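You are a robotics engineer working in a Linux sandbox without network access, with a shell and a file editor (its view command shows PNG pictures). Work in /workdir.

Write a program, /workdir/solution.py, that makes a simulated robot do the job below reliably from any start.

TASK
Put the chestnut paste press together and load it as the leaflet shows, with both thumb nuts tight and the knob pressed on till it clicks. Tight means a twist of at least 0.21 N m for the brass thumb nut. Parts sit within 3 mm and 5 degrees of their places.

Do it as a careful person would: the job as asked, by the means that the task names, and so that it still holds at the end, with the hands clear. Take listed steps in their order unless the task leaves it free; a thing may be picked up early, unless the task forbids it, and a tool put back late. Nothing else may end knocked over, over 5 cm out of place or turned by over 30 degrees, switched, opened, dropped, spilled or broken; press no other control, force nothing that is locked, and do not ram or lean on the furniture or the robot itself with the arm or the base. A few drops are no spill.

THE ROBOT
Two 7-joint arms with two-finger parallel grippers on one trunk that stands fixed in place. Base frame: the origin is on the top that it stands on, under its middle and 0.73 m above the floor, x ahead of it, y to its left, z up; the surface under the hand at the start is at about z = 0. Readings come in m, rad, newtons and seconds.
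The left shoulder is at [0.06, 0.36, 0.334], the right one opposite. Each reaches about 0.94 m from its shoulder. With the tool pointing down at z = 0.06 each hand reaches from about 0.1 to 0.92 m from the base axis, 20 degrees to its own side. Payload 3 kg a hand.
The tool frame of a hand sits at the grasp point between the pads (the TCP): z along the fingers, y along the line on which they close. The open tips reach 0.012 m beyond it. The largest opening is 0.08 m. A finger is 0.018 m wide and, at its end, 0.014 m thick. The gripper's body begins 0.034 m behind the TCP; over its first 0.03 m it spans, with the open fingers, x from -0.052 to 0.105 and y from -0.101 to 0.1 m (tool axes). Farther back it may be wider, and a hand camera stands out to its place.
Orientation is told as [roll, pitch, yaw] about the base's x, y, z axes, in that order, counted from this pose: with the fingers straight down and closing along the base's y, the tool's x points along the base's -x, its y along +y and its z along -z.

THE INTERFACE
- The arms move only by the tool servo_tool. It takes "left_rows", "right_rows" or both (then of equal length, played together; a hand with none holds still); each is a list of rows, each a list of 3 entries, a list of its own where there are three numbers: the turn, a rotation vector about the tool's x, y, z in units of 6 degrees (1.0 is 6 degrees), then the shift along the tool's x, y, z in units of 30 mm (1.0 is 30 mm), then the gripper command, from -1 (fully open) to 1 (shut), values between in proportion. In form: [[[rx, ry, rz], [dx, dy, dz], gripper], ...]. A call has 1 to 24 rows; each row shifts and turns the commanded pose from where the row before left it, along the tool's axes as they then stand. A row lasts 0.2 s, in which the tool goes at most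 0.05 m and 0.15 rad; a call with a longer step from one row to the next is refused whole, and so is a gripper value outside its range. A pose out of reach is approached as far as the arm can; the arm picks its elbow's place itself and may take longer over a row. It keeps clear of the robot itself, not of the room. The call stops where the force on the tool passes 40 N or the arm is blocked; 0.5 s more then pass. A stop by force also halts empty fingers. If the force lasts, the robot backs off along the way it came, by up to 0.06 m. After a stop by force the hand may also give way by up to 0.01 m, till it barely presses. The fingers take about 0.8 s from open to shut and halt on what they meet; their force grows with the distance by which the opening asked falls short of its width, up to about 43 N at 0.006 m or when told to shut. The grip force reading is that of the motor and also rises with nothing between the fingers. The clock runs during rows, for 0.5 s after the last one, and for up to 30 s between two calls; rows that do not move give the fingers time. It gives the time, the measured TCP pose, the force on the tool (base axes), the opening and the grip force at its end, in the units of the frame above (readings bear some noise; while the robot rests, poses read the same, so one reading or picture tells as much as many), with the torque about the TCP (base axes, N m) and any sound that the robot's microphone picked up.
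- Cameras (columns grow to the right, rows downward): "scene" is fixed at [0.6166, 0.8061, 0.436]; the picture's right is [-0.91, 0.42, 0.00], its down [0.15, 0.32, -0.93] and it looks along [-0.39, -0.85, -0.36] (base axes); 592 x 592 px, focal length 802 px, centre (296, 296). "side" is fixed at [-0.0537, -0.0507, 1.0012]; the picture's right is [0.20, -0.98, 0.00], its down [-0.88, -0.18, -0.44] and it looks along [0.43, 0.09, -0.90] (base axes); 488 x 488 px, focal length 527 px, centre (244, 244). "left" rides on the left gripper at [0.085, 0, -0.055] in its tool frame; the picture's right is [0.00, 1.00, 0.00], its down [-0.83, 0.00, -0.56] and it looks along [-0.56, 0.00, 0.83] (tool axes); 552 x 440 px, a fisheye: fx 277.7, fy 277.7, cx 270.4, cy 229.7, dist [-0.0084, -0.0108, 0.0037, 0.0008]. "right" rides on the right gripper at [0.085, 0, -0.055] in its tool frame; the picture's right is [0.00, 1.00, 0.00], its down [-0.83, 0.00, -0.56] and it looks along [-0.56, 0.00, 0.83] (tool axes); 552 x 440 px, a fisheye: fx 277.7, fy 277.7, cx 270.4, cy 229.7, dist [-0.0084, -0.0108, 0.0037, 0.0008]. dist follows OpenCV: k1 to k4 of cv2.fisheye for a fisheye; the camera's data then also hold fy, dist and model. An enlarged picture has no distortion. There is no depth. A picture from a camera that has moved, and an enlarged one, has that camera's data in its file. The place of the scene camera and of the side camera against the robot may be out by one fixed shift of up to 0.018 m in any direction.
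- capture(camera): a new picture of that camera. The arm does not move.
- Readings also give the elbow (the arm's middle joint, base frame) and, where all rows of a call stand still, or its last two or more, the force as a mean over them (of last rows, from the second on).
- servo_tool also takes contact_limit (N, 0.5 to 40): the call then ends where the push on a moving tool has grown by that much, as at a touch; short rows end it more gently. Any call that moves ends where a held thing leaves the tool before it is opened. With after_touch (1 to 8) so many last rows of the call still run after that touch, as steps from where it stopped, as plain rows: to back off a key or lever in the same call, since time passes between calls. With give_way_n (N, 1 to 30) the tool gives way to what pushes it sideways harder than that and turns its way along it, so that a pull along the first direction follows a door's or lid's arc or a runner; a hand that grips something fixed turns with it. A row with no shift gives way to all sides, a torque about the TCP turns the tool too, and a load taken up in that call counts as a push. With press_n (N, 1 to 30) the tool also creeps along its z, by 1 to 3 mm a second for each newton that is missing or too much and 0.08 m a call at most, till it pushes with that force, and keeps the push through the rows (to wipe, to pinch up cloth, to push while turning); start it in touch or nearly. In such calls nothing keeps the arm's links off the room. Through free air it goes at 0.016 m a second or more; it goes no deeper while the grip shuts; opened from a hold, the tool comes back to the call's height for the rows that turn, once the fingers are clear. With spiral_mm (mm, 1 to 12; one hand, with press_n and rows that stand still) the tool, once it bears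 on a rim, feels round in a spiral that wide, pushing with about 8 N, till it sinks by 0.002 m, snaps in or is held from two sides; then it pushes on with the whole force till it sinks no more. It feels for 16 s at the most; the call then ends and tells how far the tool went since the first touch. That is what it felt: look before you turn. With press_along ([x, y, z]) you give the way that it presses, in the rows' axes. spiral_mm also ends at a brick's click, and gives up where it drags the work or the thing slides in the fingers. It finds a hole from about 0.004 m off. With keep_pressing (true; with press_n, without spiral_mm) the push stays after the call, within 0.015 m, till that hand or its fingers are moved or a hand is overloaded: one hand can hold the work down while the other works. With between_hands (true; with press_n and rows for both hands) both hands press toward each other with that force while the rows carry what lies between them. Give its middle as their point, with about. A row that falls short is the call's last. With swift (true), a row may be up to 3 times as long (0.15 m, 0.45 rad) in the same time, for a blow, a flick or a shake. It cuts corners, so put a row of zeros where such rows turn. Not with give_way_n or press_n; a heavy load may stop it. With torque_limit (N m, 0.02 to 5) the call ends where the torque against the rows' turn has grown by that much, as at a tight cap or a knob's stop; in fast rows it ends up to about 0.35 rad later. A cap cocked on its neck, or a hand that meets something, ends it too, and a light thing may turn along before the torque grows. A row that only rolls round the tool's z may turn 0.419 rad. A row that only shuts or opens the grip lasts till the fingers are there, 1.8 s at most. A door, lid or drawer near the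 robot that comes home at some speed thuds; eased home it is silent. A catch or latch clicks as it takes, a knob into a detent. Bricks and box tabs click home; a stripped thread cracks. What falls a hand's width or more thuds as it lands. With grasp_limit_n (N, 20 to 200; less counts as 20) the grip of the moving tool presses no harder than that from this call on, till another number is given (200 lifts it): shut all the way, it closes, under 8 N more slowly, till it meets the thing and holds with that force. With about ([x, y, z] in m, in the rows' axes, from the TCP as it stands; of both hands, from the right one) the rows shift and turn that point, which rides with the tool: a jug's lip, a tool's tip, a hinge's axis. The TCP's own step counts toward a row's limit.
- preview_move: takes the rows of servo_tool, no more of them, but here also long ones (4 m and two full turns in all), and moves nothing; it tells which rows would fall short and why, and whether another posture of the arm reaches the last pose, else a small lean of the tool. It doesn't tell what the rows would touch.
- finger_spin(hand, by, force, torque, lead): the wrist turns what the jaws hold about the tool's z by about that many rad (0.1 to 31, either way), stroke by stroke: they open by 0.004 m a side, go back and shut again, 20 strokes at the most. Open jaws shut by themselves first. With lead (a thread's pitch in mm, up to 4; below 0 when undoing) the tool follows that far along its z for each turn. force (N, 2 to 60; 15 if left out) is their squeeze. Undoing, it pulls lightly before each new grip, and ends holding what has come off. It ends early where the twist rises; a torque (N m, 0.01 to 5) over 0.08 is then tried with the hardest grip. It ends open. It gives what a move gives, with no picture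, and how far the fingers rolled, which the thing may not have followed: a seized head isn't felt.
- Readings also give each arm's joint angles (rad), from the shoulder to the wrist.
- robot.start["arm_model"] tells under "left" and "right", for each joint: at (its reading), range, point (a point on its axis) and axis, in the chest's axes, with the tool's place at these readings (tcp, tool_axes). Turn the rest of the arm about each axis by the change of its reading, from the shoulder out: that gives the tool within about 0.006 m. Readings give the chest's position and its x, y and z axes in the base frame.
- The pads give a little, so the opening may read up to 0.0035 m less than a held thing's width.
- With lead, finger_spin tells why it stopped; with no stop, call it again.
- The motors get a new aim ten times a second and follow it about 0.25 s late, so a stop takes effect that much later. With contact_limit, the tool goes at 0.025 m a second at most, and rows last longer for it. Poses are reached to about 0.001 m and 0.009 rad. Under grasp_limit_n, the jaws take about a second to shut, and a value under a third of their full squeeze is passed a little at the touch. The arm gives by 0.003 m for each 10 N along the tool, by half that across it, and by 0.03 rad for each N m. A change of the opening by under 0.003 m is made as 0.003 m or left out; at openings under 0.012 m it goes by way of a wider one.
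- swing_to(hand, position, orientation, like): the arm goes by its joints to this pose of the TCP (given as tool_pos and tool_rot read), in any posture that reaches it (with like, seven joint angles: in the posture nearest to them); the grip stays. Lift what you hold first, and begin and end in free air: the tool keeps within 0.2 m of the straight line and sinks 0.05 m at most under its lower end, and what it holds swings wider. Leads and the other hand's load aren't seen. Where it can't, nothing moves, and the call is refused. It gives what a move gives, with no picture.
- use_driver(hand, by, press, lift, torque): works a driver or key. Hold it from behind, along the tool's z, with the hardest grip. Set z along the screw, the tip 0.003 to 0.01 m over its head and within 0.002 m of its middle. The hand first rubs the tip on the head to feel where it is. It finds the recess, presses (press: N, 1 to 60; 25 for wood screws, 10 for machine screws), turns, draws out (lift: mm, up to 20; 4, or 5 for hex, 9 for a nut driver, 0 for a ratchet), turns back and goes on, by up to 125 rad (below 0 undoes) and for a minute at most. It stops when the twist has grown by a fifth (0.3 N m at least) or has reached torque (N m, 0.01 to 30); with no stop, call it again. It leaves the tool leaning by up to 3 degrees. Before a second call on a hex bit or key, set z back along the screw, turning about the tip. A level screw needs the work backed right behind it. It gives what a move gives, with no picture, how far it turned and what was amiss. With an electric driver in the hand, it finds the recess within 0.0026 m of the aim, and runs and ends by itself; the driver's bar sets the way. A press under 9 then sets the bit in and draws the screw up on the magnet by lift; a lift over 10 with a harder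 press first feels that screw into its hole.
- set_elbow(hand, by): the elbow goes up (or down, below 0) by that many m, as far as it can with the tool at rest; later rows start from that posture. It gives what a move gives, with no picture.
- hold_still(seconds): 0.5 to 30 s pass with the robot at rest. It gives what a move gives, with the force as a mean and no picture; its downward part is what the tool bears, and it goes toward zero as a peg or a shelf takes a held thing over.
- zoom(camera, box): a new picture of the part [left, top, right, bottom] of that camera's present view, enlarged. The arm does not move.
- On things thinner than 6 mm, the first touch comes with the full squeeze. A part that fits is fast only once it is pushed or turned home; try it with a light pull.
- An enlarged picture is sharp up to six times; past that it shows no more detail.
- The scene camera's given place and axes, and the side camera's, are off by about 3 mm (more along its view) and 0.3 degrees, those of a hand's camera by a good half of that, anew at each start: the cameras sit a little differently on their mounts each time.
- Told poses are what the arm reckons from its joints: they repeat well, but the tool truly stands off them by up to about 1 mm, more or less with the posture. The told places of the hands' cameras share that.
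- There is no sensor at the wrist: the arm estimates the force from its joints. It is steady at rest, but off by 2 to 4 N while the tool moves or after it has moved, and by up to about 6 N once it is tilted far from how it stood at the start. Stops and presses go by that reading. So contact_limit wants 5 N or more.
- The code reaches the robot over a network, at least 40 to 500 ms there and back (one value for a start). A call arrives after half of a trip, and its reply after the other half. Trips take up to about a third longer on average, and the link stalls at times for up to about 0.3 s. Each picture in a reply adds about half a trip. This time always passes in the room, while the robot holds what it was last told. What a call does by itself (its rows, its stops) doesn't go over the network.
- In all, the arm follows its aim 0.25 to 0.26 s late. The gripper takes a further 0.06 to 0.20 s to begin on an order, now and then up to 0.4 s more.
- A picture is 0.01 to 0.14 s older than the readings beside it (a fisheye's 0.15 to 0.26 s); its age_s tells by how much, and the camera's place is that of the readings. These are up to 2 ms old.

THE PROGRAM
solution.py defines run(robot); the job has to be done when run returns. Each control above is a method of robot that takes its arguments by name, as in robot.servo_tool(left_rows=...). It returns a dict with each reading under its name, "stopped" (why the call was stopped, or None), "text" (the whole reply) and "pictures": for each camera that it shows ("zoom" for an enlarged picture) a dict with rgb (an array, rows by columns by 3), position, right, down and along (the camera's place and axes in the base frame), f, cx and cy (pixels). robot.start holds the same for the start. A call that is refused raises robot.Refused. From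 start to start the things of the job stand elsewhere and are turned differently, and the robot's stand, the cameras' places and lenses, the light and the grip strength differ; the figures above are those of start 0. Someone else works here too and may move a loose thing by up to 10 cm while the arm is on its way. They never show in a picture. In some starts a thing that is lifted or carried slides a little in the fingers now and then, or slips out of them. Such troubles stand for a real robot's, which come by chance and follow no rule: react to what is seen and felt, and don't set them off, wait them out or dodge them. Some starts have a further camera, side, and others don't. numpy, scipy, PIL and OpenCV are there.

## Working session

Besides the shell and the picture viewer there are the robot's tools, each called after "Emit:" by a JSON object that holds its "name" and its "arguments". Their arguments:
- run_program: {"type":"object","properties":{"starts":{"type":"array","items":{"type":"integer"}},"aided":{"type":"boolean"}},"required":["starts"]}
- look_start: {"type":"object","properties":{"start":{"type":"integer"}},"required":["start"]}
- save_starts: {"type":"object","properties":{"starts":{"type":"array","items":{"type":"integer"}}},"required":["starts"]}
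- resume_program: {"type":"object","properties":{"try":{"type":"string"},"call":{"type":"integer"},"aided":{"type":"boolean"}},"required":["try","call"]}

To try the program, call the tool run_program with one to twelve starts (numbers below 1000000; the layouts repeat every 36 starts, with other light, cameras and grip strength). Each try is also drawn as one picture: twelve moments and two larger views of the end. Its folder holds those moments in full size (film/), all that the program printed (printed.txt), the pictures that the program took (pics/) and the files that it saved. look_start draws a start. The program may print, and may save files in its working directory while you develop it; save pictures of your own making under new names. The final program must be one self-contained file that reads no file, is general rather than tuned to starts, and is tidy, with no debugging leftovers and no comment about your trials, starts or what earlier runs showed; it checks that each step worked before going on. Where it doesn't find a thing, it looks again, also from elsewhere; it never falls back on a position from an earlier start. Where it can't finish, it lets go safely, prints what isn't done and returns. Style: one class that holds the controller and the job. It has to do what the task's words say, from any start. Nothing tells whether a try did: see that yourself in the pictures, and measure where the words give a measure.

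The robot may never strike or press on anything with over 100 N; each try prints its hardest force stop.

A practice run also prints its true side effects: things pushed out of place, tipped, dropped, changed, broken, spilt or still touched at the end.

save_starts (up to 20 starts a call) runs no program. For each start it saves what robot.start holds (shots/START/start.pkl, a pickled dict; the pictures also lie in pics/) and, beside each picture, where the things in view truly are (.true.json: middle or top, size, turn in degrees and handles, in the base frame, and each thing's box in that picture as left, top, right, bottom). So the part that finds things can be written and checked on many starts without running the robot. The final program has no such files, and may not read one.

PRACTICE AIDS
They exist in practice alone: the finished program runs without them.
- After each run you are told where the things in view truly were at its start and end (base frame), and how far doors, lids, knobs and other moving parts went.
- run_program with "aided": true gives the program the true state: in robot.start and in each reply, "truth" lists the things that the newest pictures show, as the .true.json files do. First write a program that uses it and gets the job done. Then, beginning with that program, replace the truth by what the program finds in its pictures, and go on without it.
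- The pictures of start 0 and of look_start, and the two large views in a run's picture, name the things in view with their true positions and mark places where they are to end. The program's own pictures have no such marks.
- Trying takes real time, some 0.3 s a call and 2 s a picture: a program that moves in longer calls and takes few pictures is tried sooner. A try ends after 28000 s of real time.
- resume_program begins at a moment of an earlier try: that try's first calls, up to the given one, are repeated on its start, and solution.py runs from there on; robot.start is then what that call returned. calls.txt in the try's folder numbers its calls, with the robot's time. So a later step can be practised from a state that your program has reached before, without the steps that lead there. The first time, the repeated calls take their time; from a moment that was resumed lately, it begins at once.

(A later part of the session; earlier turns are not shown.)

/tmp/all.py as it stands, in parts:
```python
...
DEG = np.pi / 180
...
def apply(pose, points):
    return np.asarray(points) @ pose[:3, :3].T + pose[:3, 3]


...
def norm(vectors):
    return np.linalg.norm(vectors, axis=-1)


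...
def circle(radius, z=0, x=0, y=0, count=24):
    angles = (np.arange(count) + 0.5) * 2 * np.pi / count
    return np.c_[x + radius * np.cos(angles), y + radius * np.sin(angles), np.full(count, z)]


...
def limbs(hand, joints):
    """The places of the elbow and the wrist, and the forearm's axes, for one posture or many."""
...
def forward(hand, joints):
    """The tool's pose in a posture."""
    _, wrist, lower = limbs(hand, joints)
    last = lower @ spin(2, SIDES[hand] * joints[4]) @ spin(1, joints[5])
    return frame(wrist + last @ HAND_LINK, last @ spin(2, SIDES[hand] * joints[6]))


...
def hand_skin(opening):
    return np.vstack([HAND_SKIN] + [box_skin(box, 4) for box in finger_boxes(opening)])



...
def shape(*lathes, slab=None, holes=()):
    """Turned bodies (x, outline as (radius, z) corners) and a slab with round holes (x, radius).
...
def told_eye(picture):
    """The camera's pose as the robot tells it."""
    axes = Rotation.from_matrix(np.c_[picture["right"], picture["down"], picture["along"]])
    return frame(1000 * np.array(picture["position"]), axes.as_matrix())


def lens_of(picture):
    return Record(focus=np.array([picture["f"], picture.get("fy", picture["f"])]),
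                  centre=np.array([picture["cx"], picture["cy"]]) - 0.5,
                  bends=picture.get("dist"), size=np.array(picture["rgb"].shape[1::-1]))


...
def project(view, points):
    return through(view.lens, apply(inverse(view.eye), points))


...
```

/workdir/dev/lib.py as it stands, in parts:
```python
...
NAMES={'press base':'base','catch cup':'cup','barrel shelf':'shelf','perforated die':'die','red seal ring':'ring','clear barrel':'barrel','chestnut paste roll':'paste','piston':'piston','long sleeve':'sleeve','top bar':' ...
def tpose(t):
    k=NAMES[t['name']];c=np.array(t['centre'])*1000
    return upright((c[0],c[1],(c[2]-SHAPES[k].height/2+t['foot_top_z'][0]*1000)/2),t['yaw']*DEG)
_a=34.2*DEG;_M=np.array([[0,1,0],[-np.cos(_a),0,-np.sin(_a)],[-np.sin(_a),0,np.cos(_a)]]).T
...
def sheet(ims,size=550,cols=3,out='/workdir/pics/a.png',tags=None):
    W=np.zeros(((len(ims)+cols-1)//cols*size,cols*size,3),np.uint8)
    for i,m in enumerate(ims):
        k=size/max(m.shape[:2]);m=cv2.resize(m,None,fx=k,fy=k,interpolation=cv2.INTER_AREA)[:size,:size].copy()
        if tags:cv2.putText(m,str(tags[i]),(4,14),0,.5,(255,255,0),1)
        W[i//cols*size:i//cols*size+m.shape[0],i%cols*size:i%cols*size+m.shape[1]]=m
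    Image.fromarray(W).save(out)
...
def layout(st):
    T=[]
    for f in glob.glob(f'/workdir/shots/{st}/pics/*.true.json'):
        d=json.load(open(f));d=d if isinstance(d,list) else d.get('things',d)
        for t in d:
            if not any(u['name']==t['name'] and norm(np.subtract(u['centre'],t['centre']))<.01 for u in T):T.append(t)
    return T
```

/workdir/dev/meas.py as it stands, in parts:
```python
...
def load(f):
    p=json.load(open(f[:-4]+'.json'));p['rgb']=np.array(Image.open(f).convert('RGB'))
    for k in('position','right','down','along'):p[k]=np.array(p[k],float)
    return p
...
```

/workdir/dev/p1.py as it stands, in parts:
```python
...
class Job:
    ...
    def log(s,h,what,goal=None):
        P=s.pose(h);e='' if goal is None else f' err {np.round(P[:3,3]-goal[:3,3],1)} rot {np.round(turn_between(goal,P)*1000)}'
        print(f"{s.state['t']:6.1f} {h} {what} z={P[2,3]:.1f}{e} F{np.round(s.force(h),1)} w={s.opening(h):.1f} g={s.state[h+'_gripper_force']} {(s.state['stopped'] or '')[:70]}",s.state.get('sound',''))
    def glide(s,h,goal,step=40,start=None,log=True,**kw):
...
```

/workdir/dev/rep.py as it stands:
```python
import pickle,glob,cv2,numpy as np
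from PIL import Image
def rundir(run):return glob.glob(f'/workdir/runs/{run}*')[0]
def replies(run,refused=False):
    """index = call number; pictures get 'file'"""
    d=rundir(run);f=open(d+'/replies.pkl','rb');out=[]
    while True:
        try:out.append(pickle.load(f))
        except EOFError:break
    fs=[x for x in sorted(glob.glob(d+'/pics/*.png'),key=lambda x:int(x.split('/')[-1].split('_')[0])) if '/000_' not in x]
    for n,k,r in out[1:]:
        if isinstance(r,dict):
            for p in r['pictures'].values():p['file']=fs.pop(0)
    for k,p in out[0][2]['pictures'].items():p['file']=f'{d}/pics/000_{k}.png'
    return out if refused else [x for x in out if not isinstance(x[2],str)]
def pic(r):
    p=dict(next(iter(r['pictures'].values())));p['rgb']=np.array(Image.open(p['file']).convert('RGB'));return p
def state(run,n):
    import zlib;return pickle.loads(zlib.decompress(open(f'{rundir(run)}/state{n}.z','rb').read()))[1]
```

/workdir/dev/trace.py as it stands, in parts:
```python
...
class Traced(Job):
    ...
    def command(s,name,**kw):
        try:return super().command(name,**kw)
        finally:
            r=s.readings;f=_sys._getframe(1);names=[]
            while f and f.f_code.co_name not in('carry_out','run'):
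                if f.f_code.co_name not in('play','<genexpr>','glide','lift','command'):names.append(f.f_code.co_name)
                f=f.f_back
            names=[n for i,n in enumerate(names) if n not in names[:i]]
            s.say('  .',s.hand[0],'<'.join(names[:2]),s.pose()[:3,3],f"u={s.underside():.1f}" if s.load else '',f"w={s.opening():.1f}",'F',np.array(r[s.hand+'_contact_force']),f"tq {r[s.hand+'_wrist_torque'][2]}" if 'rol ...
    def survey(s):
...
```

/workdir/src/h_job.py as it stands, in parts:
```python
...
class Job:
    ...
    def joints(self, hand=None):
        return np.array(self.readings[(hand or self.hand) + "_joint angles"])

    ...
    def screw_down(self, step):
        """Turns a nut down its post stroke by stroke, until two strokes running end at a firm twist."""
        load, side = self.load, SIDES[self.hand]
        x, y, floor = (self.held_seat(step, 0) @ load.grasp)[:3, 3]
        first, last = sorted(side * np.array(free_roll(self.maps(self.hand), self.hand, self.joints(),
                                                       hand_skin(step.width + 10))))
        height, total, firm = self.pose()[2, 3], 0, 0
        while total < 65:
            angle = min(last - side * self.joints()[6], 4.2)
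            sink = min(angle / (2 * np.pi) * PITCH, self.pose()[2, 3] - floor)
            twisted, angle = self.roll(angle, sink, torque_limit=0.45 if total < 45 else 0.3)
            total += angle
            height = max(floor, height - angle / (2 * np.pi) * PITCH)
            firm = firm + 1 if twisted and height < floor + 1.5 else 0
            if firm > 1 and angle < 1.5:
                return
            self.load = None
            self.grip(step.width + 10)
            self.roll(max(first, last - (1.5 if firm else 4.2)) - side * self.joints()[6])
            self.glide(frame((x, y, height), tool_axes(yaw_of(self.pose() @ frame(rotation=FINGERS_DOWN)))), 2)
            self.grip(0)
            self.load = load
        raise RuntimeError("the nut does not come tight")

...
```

View /workdir/pics/a.png

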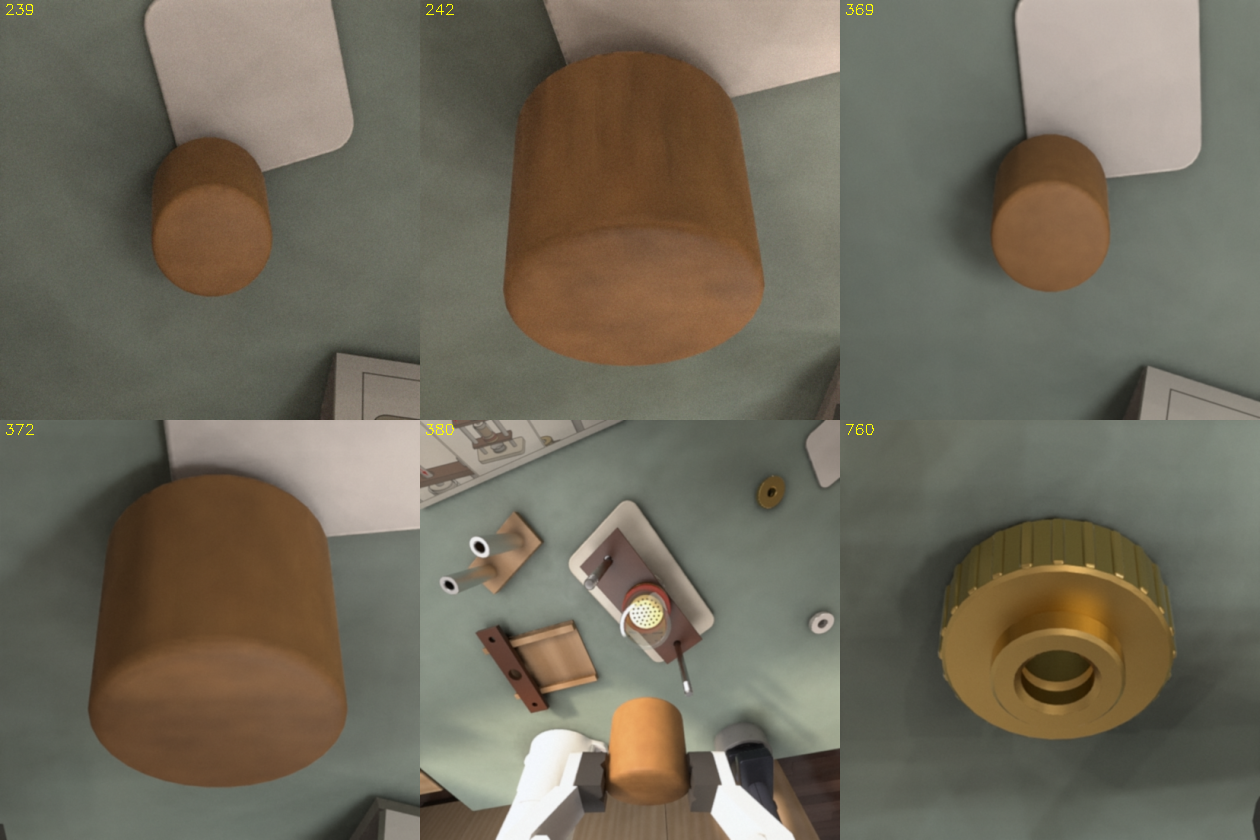

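```bash
cd /workdir/dev && python3 - <<'EOF'
from lib import *
from rep import *
R=replies('030_start2')
def go(a,b,h,xy):
  for i in range(a,b):
    n,k,r=R[i]
    if 'torque_limit' in k:
        t=[t for t in r.get('truth',[]) if 'nut' in t['name'] and norm(np.array(t['centre'][:2])*1000-xy)<10]
        print(i,k['torque_limit'],'asked %.2f'%(sum(x[0][2] for x in k[h+'_rows'])*6*DEG),'got %.2f'%(r[h+'_joint angles'][6]-R[i-1][2][h+'_joint angles'][6]),'tq0',R[i-1][2][h+'_wrist_torque'][2],'tq',r[h+'_wrist_torque'][2],'gf',r[h+'_gripper_force'],bool(r['stopped']),[(u['yaw'],u['centre'][2],{k:v for k,v in u.items() if k not in('name','centre','size','yaw','tilt','foot_top_z')}) for u in t])
go(605,703,'left',(277,79));go(772,830,'right',(390,130))
EOF
```

```text
610 0.45 asked 1.90 got -1.77 tq0 0.19 tq -0.03 gf 31.0 False [(-9.0, 0.176, {})]
615 0.45 asked 3.90 got -3.63 tq0 -0.03 tq 0.03 gf 31.1 False [(127.0, 0.175, {})]
620 0.45 asked 3.93 got -3.66 tq0 0.0 tq 0.15 gf 31.3 False [(-97.0, 0.174, {})]
625 0.45 asked 3.92 got -3.66 tq0 0.05 tq 0.22 gf 31.2 False [(37.0, 0.174, {})]
630 0.45 asked 3.92 got -3.65 tq0 -0.08 tq 0.03 gf 31.2 False [(173.0, 0.173, {})]
635 0.45 asked 3.92 got -3.65 tq0 0.02 tq -0.02 gf 30.7 False [(-53.0, 0.172, {})]
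640 0.45 asked 3.93 got -3.67 tq0 0.04 tq 0.09 gf 31.1 False [(83.0, 0.171, {})]
645 0.45 asked 3.94 got -3.67 tq0 -0.02 tq 0.07 gf 30.9 False [(-144.0, 0.171, {})]
650 0.45 asked 3.92 got -3.66 tq0 -0.1 tq 0.09 gf 31.4 False [(-7.0, 0.17, {})]
655 0.45 asked 3.94 got -3.68 tq0 0.01 tq 0.09 gf 30.6 False [(127.0, 0.169, {})]
660 0.45 asked 3.93 got -0.60 tq0 -0.14 tq -0.08 gf 31.0 True [(101.0, 0.169, {})]
665 0.45 asked 1.63 got -1.52 tq0 0.02 tq 0.13 gf 30.9 False [(86.0, 0.169, {})]
670 0.45 asked 3.91 got -3.63 tq0 0.21 tq 0.05 gf 31.3 False [(85.0, 0.169, {})]
675 0.45 asked 3.93 got -0.95 tq0 0.08 tq 0.21 gf 31.0 True [(85.0, 0.169, {})]
680 0.45 asked 1.60 got -1.49 tq0 0.07 tq 0.26 gf 30.8 False [(85.0, 0.169, {})]
685 0.45 asked 3.92 got -0.43 tq0 0.0 tq 0.2 gf 31.1 True [(85.0, 0.169, {})]
690 0.45 asked 1.64 got -1.53 tq0 0.01 tq 0.18 gf 31.0 False [(84.0, 0.169, {})]
695 0.45 asked 3.91 got -0.49 tq0 0.04 tq 0.24 gf 30.9 True [(84.0, 0.169, {})]
700 0.3 asked 1.63 got -0.09 tq0 0.0 tq 0.18 gf 30.7 True [(84.0, 0.169, {})]
779 0.45 asked 1.50 got 1.44 tq0 -0.19 tq -0.23 gf 31.0 False [(87.0, 0.177, {})]
784 0.45 asked 4.05 got 3.90 tq0 -0.33 tq -0.02 gf 30.9 False [(-131.0, 0.176, {})]
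789 0.45 asked 4.05 got 3.89 tq0 -0.13 tq -0.3 gf 31.2 False [(-7.0, 0.175, {})]
794 0.45 asked 4.04 got 3.87 tq0 -0.25 tq -0.25 gf 31.0 False [(121.0, 0.174, {})]
799 0.45 asked 4.02 got 3.85 tq0 -0.16 tq -0.34 gf 30.9 False [(-107.0, 0.173, {})]
804 0.45 asked 4.02 got 3.85 tq0 -0.17 tq -0.15 gf 31.0 False [(21.0, 0.172, {})]
809 0.45 asked 4.02 got 3.85 tq0 -0.22 tq -0.25 gf 31.6 False [(151.0, 0.172, {})]
814 0.45 asked 4.03 got 3.86 tq0 -0.12 tq -0.2 gf 31.0 False [(-80.0, 0.171, {})]
819 0.45 asked 4.02 got 3.83 tq0 -0.29 tq -0.28 gf 31.0 False [(50.0, 0.17, {})]
824 0.45 asked 4.02 got 3.84 tq0 -0.07 tq -0.21 gf 30.9 False [(178.0, 0.169, {})]
```

```bash
cd /workdir/dev && python3 - <<'EOF'
from lib import *
for q2,q4,q6 in [(-.3,2.45,1.14),(0,2.2,.94),(0,2.25,1.1),(0,2.2,1.3),(0,2.1,1.5),(0.05,2.15,1.3),(0.1,2.1,1.4)]:
    q=np.array([0,q2,0,q4,0,q6,0]);T=forward('left',q);P=apply(T,hand_skin(80))-(60,360,0);e,w,_=limbs('left',q)
    print(q2,q4,q6,T[:3,3]-(60,360,0),'rmax %.0f zmin %.0f'%(P[:,0].max(),P[:,2].min()),e-(60,360,0),w-(60,360,0))
A=[(st,NAMES[t['name']],*np.round(np.array(t['centre'][:2])*1000)) for st in range(20) for t in layout(st) if t['name'] in NAMES]
P=np.array([a[2:] for a in A]);print(P.min(0),P.max(0),np.percentile(P[:,1],[2,5,95,98]))
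print([a for a in A if abs(a[3])>440])
print([a for a in A if norm(np.array([a[2]-60,abs(a[3])-360]))<200])
import collections
O=collections.defaultdict(list)
for st in range(20):
    for t in layout(st):
        if t['name'] not in NAMES:O[t['name']].append(np.round(np.array(t['centre'])*1000))
for k,v in O.items():print(k,len(v),np.min(v,0),np.max(v,0))
EOF
```

```text
-0.3 2.45 1.14 [408.38   0.   301.39] rmax 480 zmin 288 [-14.57   0.   660.27] [351.96   0.   519.13]
0 2.2 0.94 [529.84   0.   283.86] rmax 582 zmin 272 [ 82.5   0.  650. ] [441.51   0.   490.72]
0 2.25 1.1 [476.37   0.   252.24] rmax 559 zmin 239 [ 82.5   0.  650. ] [433.1    0.   472.97]
0 2.2 1.3 [451.31   0.   266.  ] rmax 559 zmin 252 [ 82.5   0.  650. ] [441.51   0.   490.72]
0 2.1 1.5 [442.94   0.   302.78] rmax 566 zmin 288 [ 82.5   0.  650. ] [455.62   0.   527.35]
0.05 2.15 1.3 [467.     0.   261.48] rmax 575 zmin 247 [ 98.19   0.   645.48] [457.2   0.  486.2]
0.1 2.1 1.4 [459.96   0.   256.33] rmax 583 zmin 242 [113.64   0.   640.19] [472.65   0.   480.9 ]
[  20. -525.] [601. 634.] [-416.36 -354.05  472.05  548.08]
[(3, 'shelf', np.float64(234.0), np.float64(473.0)), (3, 'sleeve', np.float64(364.0), np.float64(498.0)), (3, 'sleeve', np.float64(377.0), np.float64(444.0)), (3, 'bar', np.float64(199.0), np.float64(552.0)), (4, 'die', np.float64(300.0), np.float64(-443.0)), (4, 'bush', np.float64(523.0), np.float64(-443.0)), (5, 'piston', np.float64(160.0), np.float64(-525.0)), (6, 'shelf', np.float64(208.0), np.float64(483.0)), (6, 'sleeve', np.float64(382.0), np.float64(479.0)), (6, 'bar', np.float64(218.0), np.float64(568.0)), (9, 'sleeve', np.float64(431.0), np.float64(468.0)), (9, 'bar', np.float64(312.0), np.float64(460.0)), (10, 'sleeve', np.float64(416.0), np.float64(459.0)), (10, 'bar',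 np.float64(282.0), np.float64(473.0)), (11, 'shelf', np.float64(211.0), np.float64(548.0)), (11, 'sleeve', np.float64(420.0), np.float64(583.0)), (11, 'sleeve', np.float64(425.0), np.float64(527.0)), (11, 'bar', np.float64(214.0), np.float64(634.0)), (12, 'bar', np.float64(240.0), np.float64(455.0)), (13, 'shelf', np.float64(215.0), np.float64(472.0)), (13, 'bar', np.float64(241.0), np.float64(553.0)), (15, 'ring', np.float64(267.0), np.float64(-441.0)), (18, 'shelf', np.float64(293.0), np.float64(480.0)), (18, 'sleeve', np.float64(424.0), np.float64(511.0)), (18, 'sleeve', np.float64(420.0), np.float64(455.0)), (18, 'bar', np.float64(286.0), np.float64(566.0))]
[(0, 'piston', np.float64(206.0), np.float64(-300.0)), (1, 'bar', np.float64(207.0), np.float64(268.0)), (2, 'ring', np.float64(78.0), np.float64(-192.0)), (3, 'paste', np.float64(173.0), np.float64(258.0)), (4, 'paste', np.float64(251.0), np.float64(-336.0)), (4, 'piston', np.float64(186.0), np.float64(-270.0)), (4, 'bar', np.float64(224.0), np.float64(274.0)), (4, 'nut', np.float64(20.0), np.float64(-228.0)), (5, 'piston', np.float64(160.0), np.float64(-525.0)), (5, 'bush', np.float64(171.0), np.float64(-196.0)), (6, 'cup', np.float64(105.0), np.float64(203.0)), (6, 'shelf', np.float64(208.0), np.float64(483.0)), (7, 'die', np.float64(73.0), np.float64(-164.0)), (8, 'barrel', np.float64(103.0), np.float64(-190.0)), (9, 'bush', np.float64(154.0), np.float64(-196.0)), (10, 'nut', np.float64(142.0), np.float64(-191.0)), (11, 'bush', np.float64(98.0), np.float64(240.0)), (12, 'cup', np.float64(72.0), np.float64(188.0)), (12, 'paste', np.float64(216.0), np.float64(253.0)), (12, 'knob', np.float64(151.0), np.float64(-237.0)), (13, 'shelf', np.float64(215.0), np.float64(472.0)), (13, 'ring', np.float64(190.0), np.float64(314.0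)), (14, 'die', np.float64(216.0), np.float64(-271.0)), (14, 'piston', np.float64(191.0), np.float64(-358.0)), (14, 'nut', np.float64(52.0), np.float64(-222.0)), (15, 'cup', np.float64(177.0), np.float64(-241.0)), (15, 'bar', np.float64(219.0), np.float64(254.0)), (16, 'bush', np.float64(197.0), np.float64(-280.0)), (17, 'die', np.float64(64.0), np.float64(-217.0)), (17, 'piston', np.float64(175.0), np.float64(-434.0)), (19, 'die', np.float64(159.0), np.float64(-252.0)), (19, 'bar', np.float64(251.0), np.float64(317.0)), (19, 'nut', np.float64(253.0), np.float64(-336.0))]
press leaflet 16 [530. -96. 133.] [602. 370. 133.]
paste board 2 [406. 115.   2.] [406. 115.   2.]
peg block 2 [417. 344.  15.] [422. 555.  15.]
```

```bash
cd /workdir/dev && python3 - <<'EOF'
from lib import *
ims=[np.array(Image.open(glob.glob(f'/workdir/shots/{st}/pics/*scene.png')[0]).convert('RGB')) for st in range(20)]
sheet(ims,330,5,tags=range(20))
EOF
```

```text
(no output)
```

View /workdir/pics/a.png

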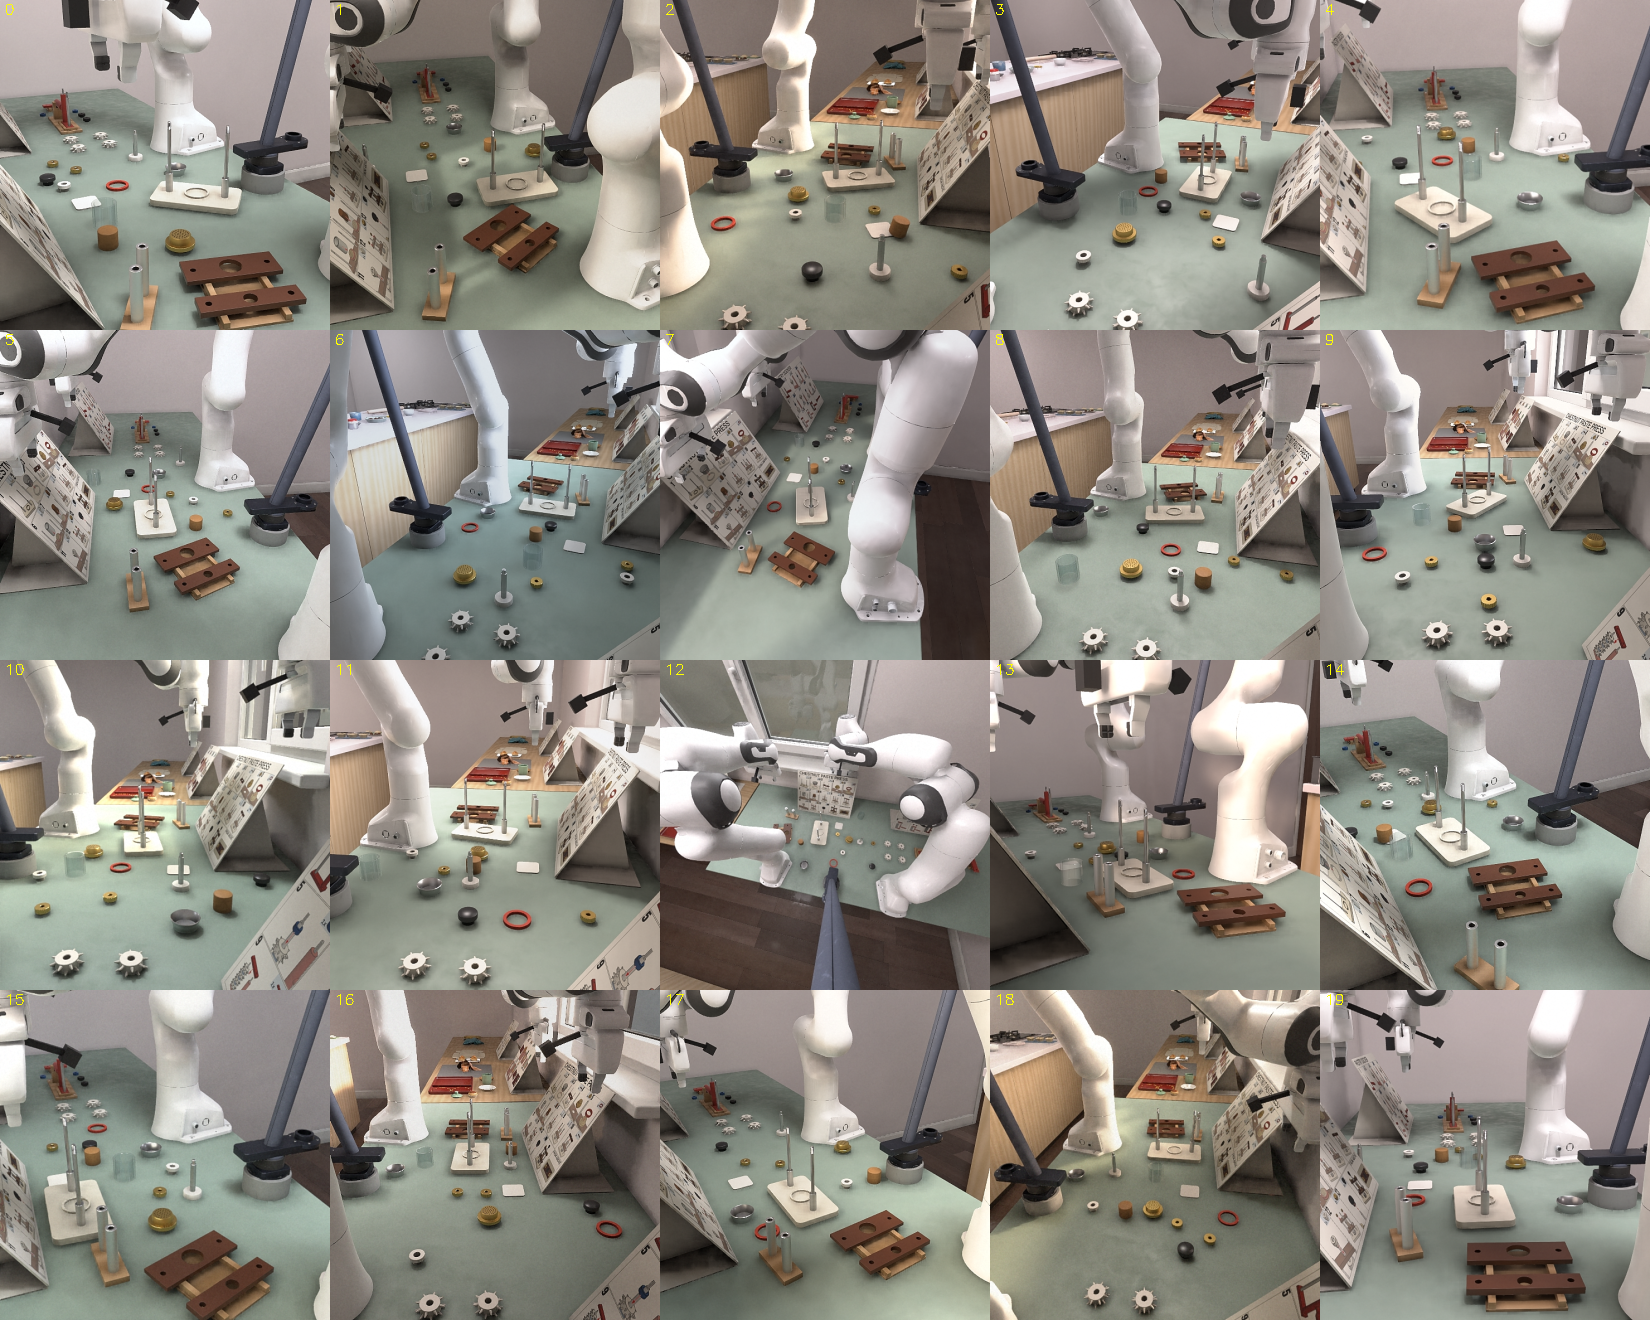

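```bash
cd /workdir/dev && python3 - <<'EOF'
from lib import *
ims=[]
for st,cam in ((10,'scene'),(16,'scene'),(9,'scene'),(12,'scene')):
    p=pickle.load(open(f'/workdir/shots/{st}/start.pkl','rb'))['pictures'][cam]
    v=Record(eye=told_eye(p),lens=lens_of(p));im=cv2.resize(p['rgb'],None,fx=2,fy=2,interpolation=cv2.INTER_CUBIC)
    for (x,z),c in (((715,280),(255,0,0)),((640,280),(0,160,0)),((640,250),(0,0,255))):
        P=project(v,np.array([(x,y,z) for y in np.arange(-100,1300,25.)]))*2+.5
        for q in P:cv2.circle(im,tuple(q.astype(int).tolist()),2,c,-1)
    h,w=im.shape[:2];ims.append(im[:w//2,w//2:] if st!=12 else im[:w*2//3,:w*2//3]);print(v.eye[:3,3])
sheet(ims,600,2,tags=(10,16,9,12))
EOF
```

```text
[ 382.1 -744.3  334.7]
[ 321.8 -768.4  480.4]
[ 286.  -732.5  396.8]
[-86.2  15.3 880.7]
```

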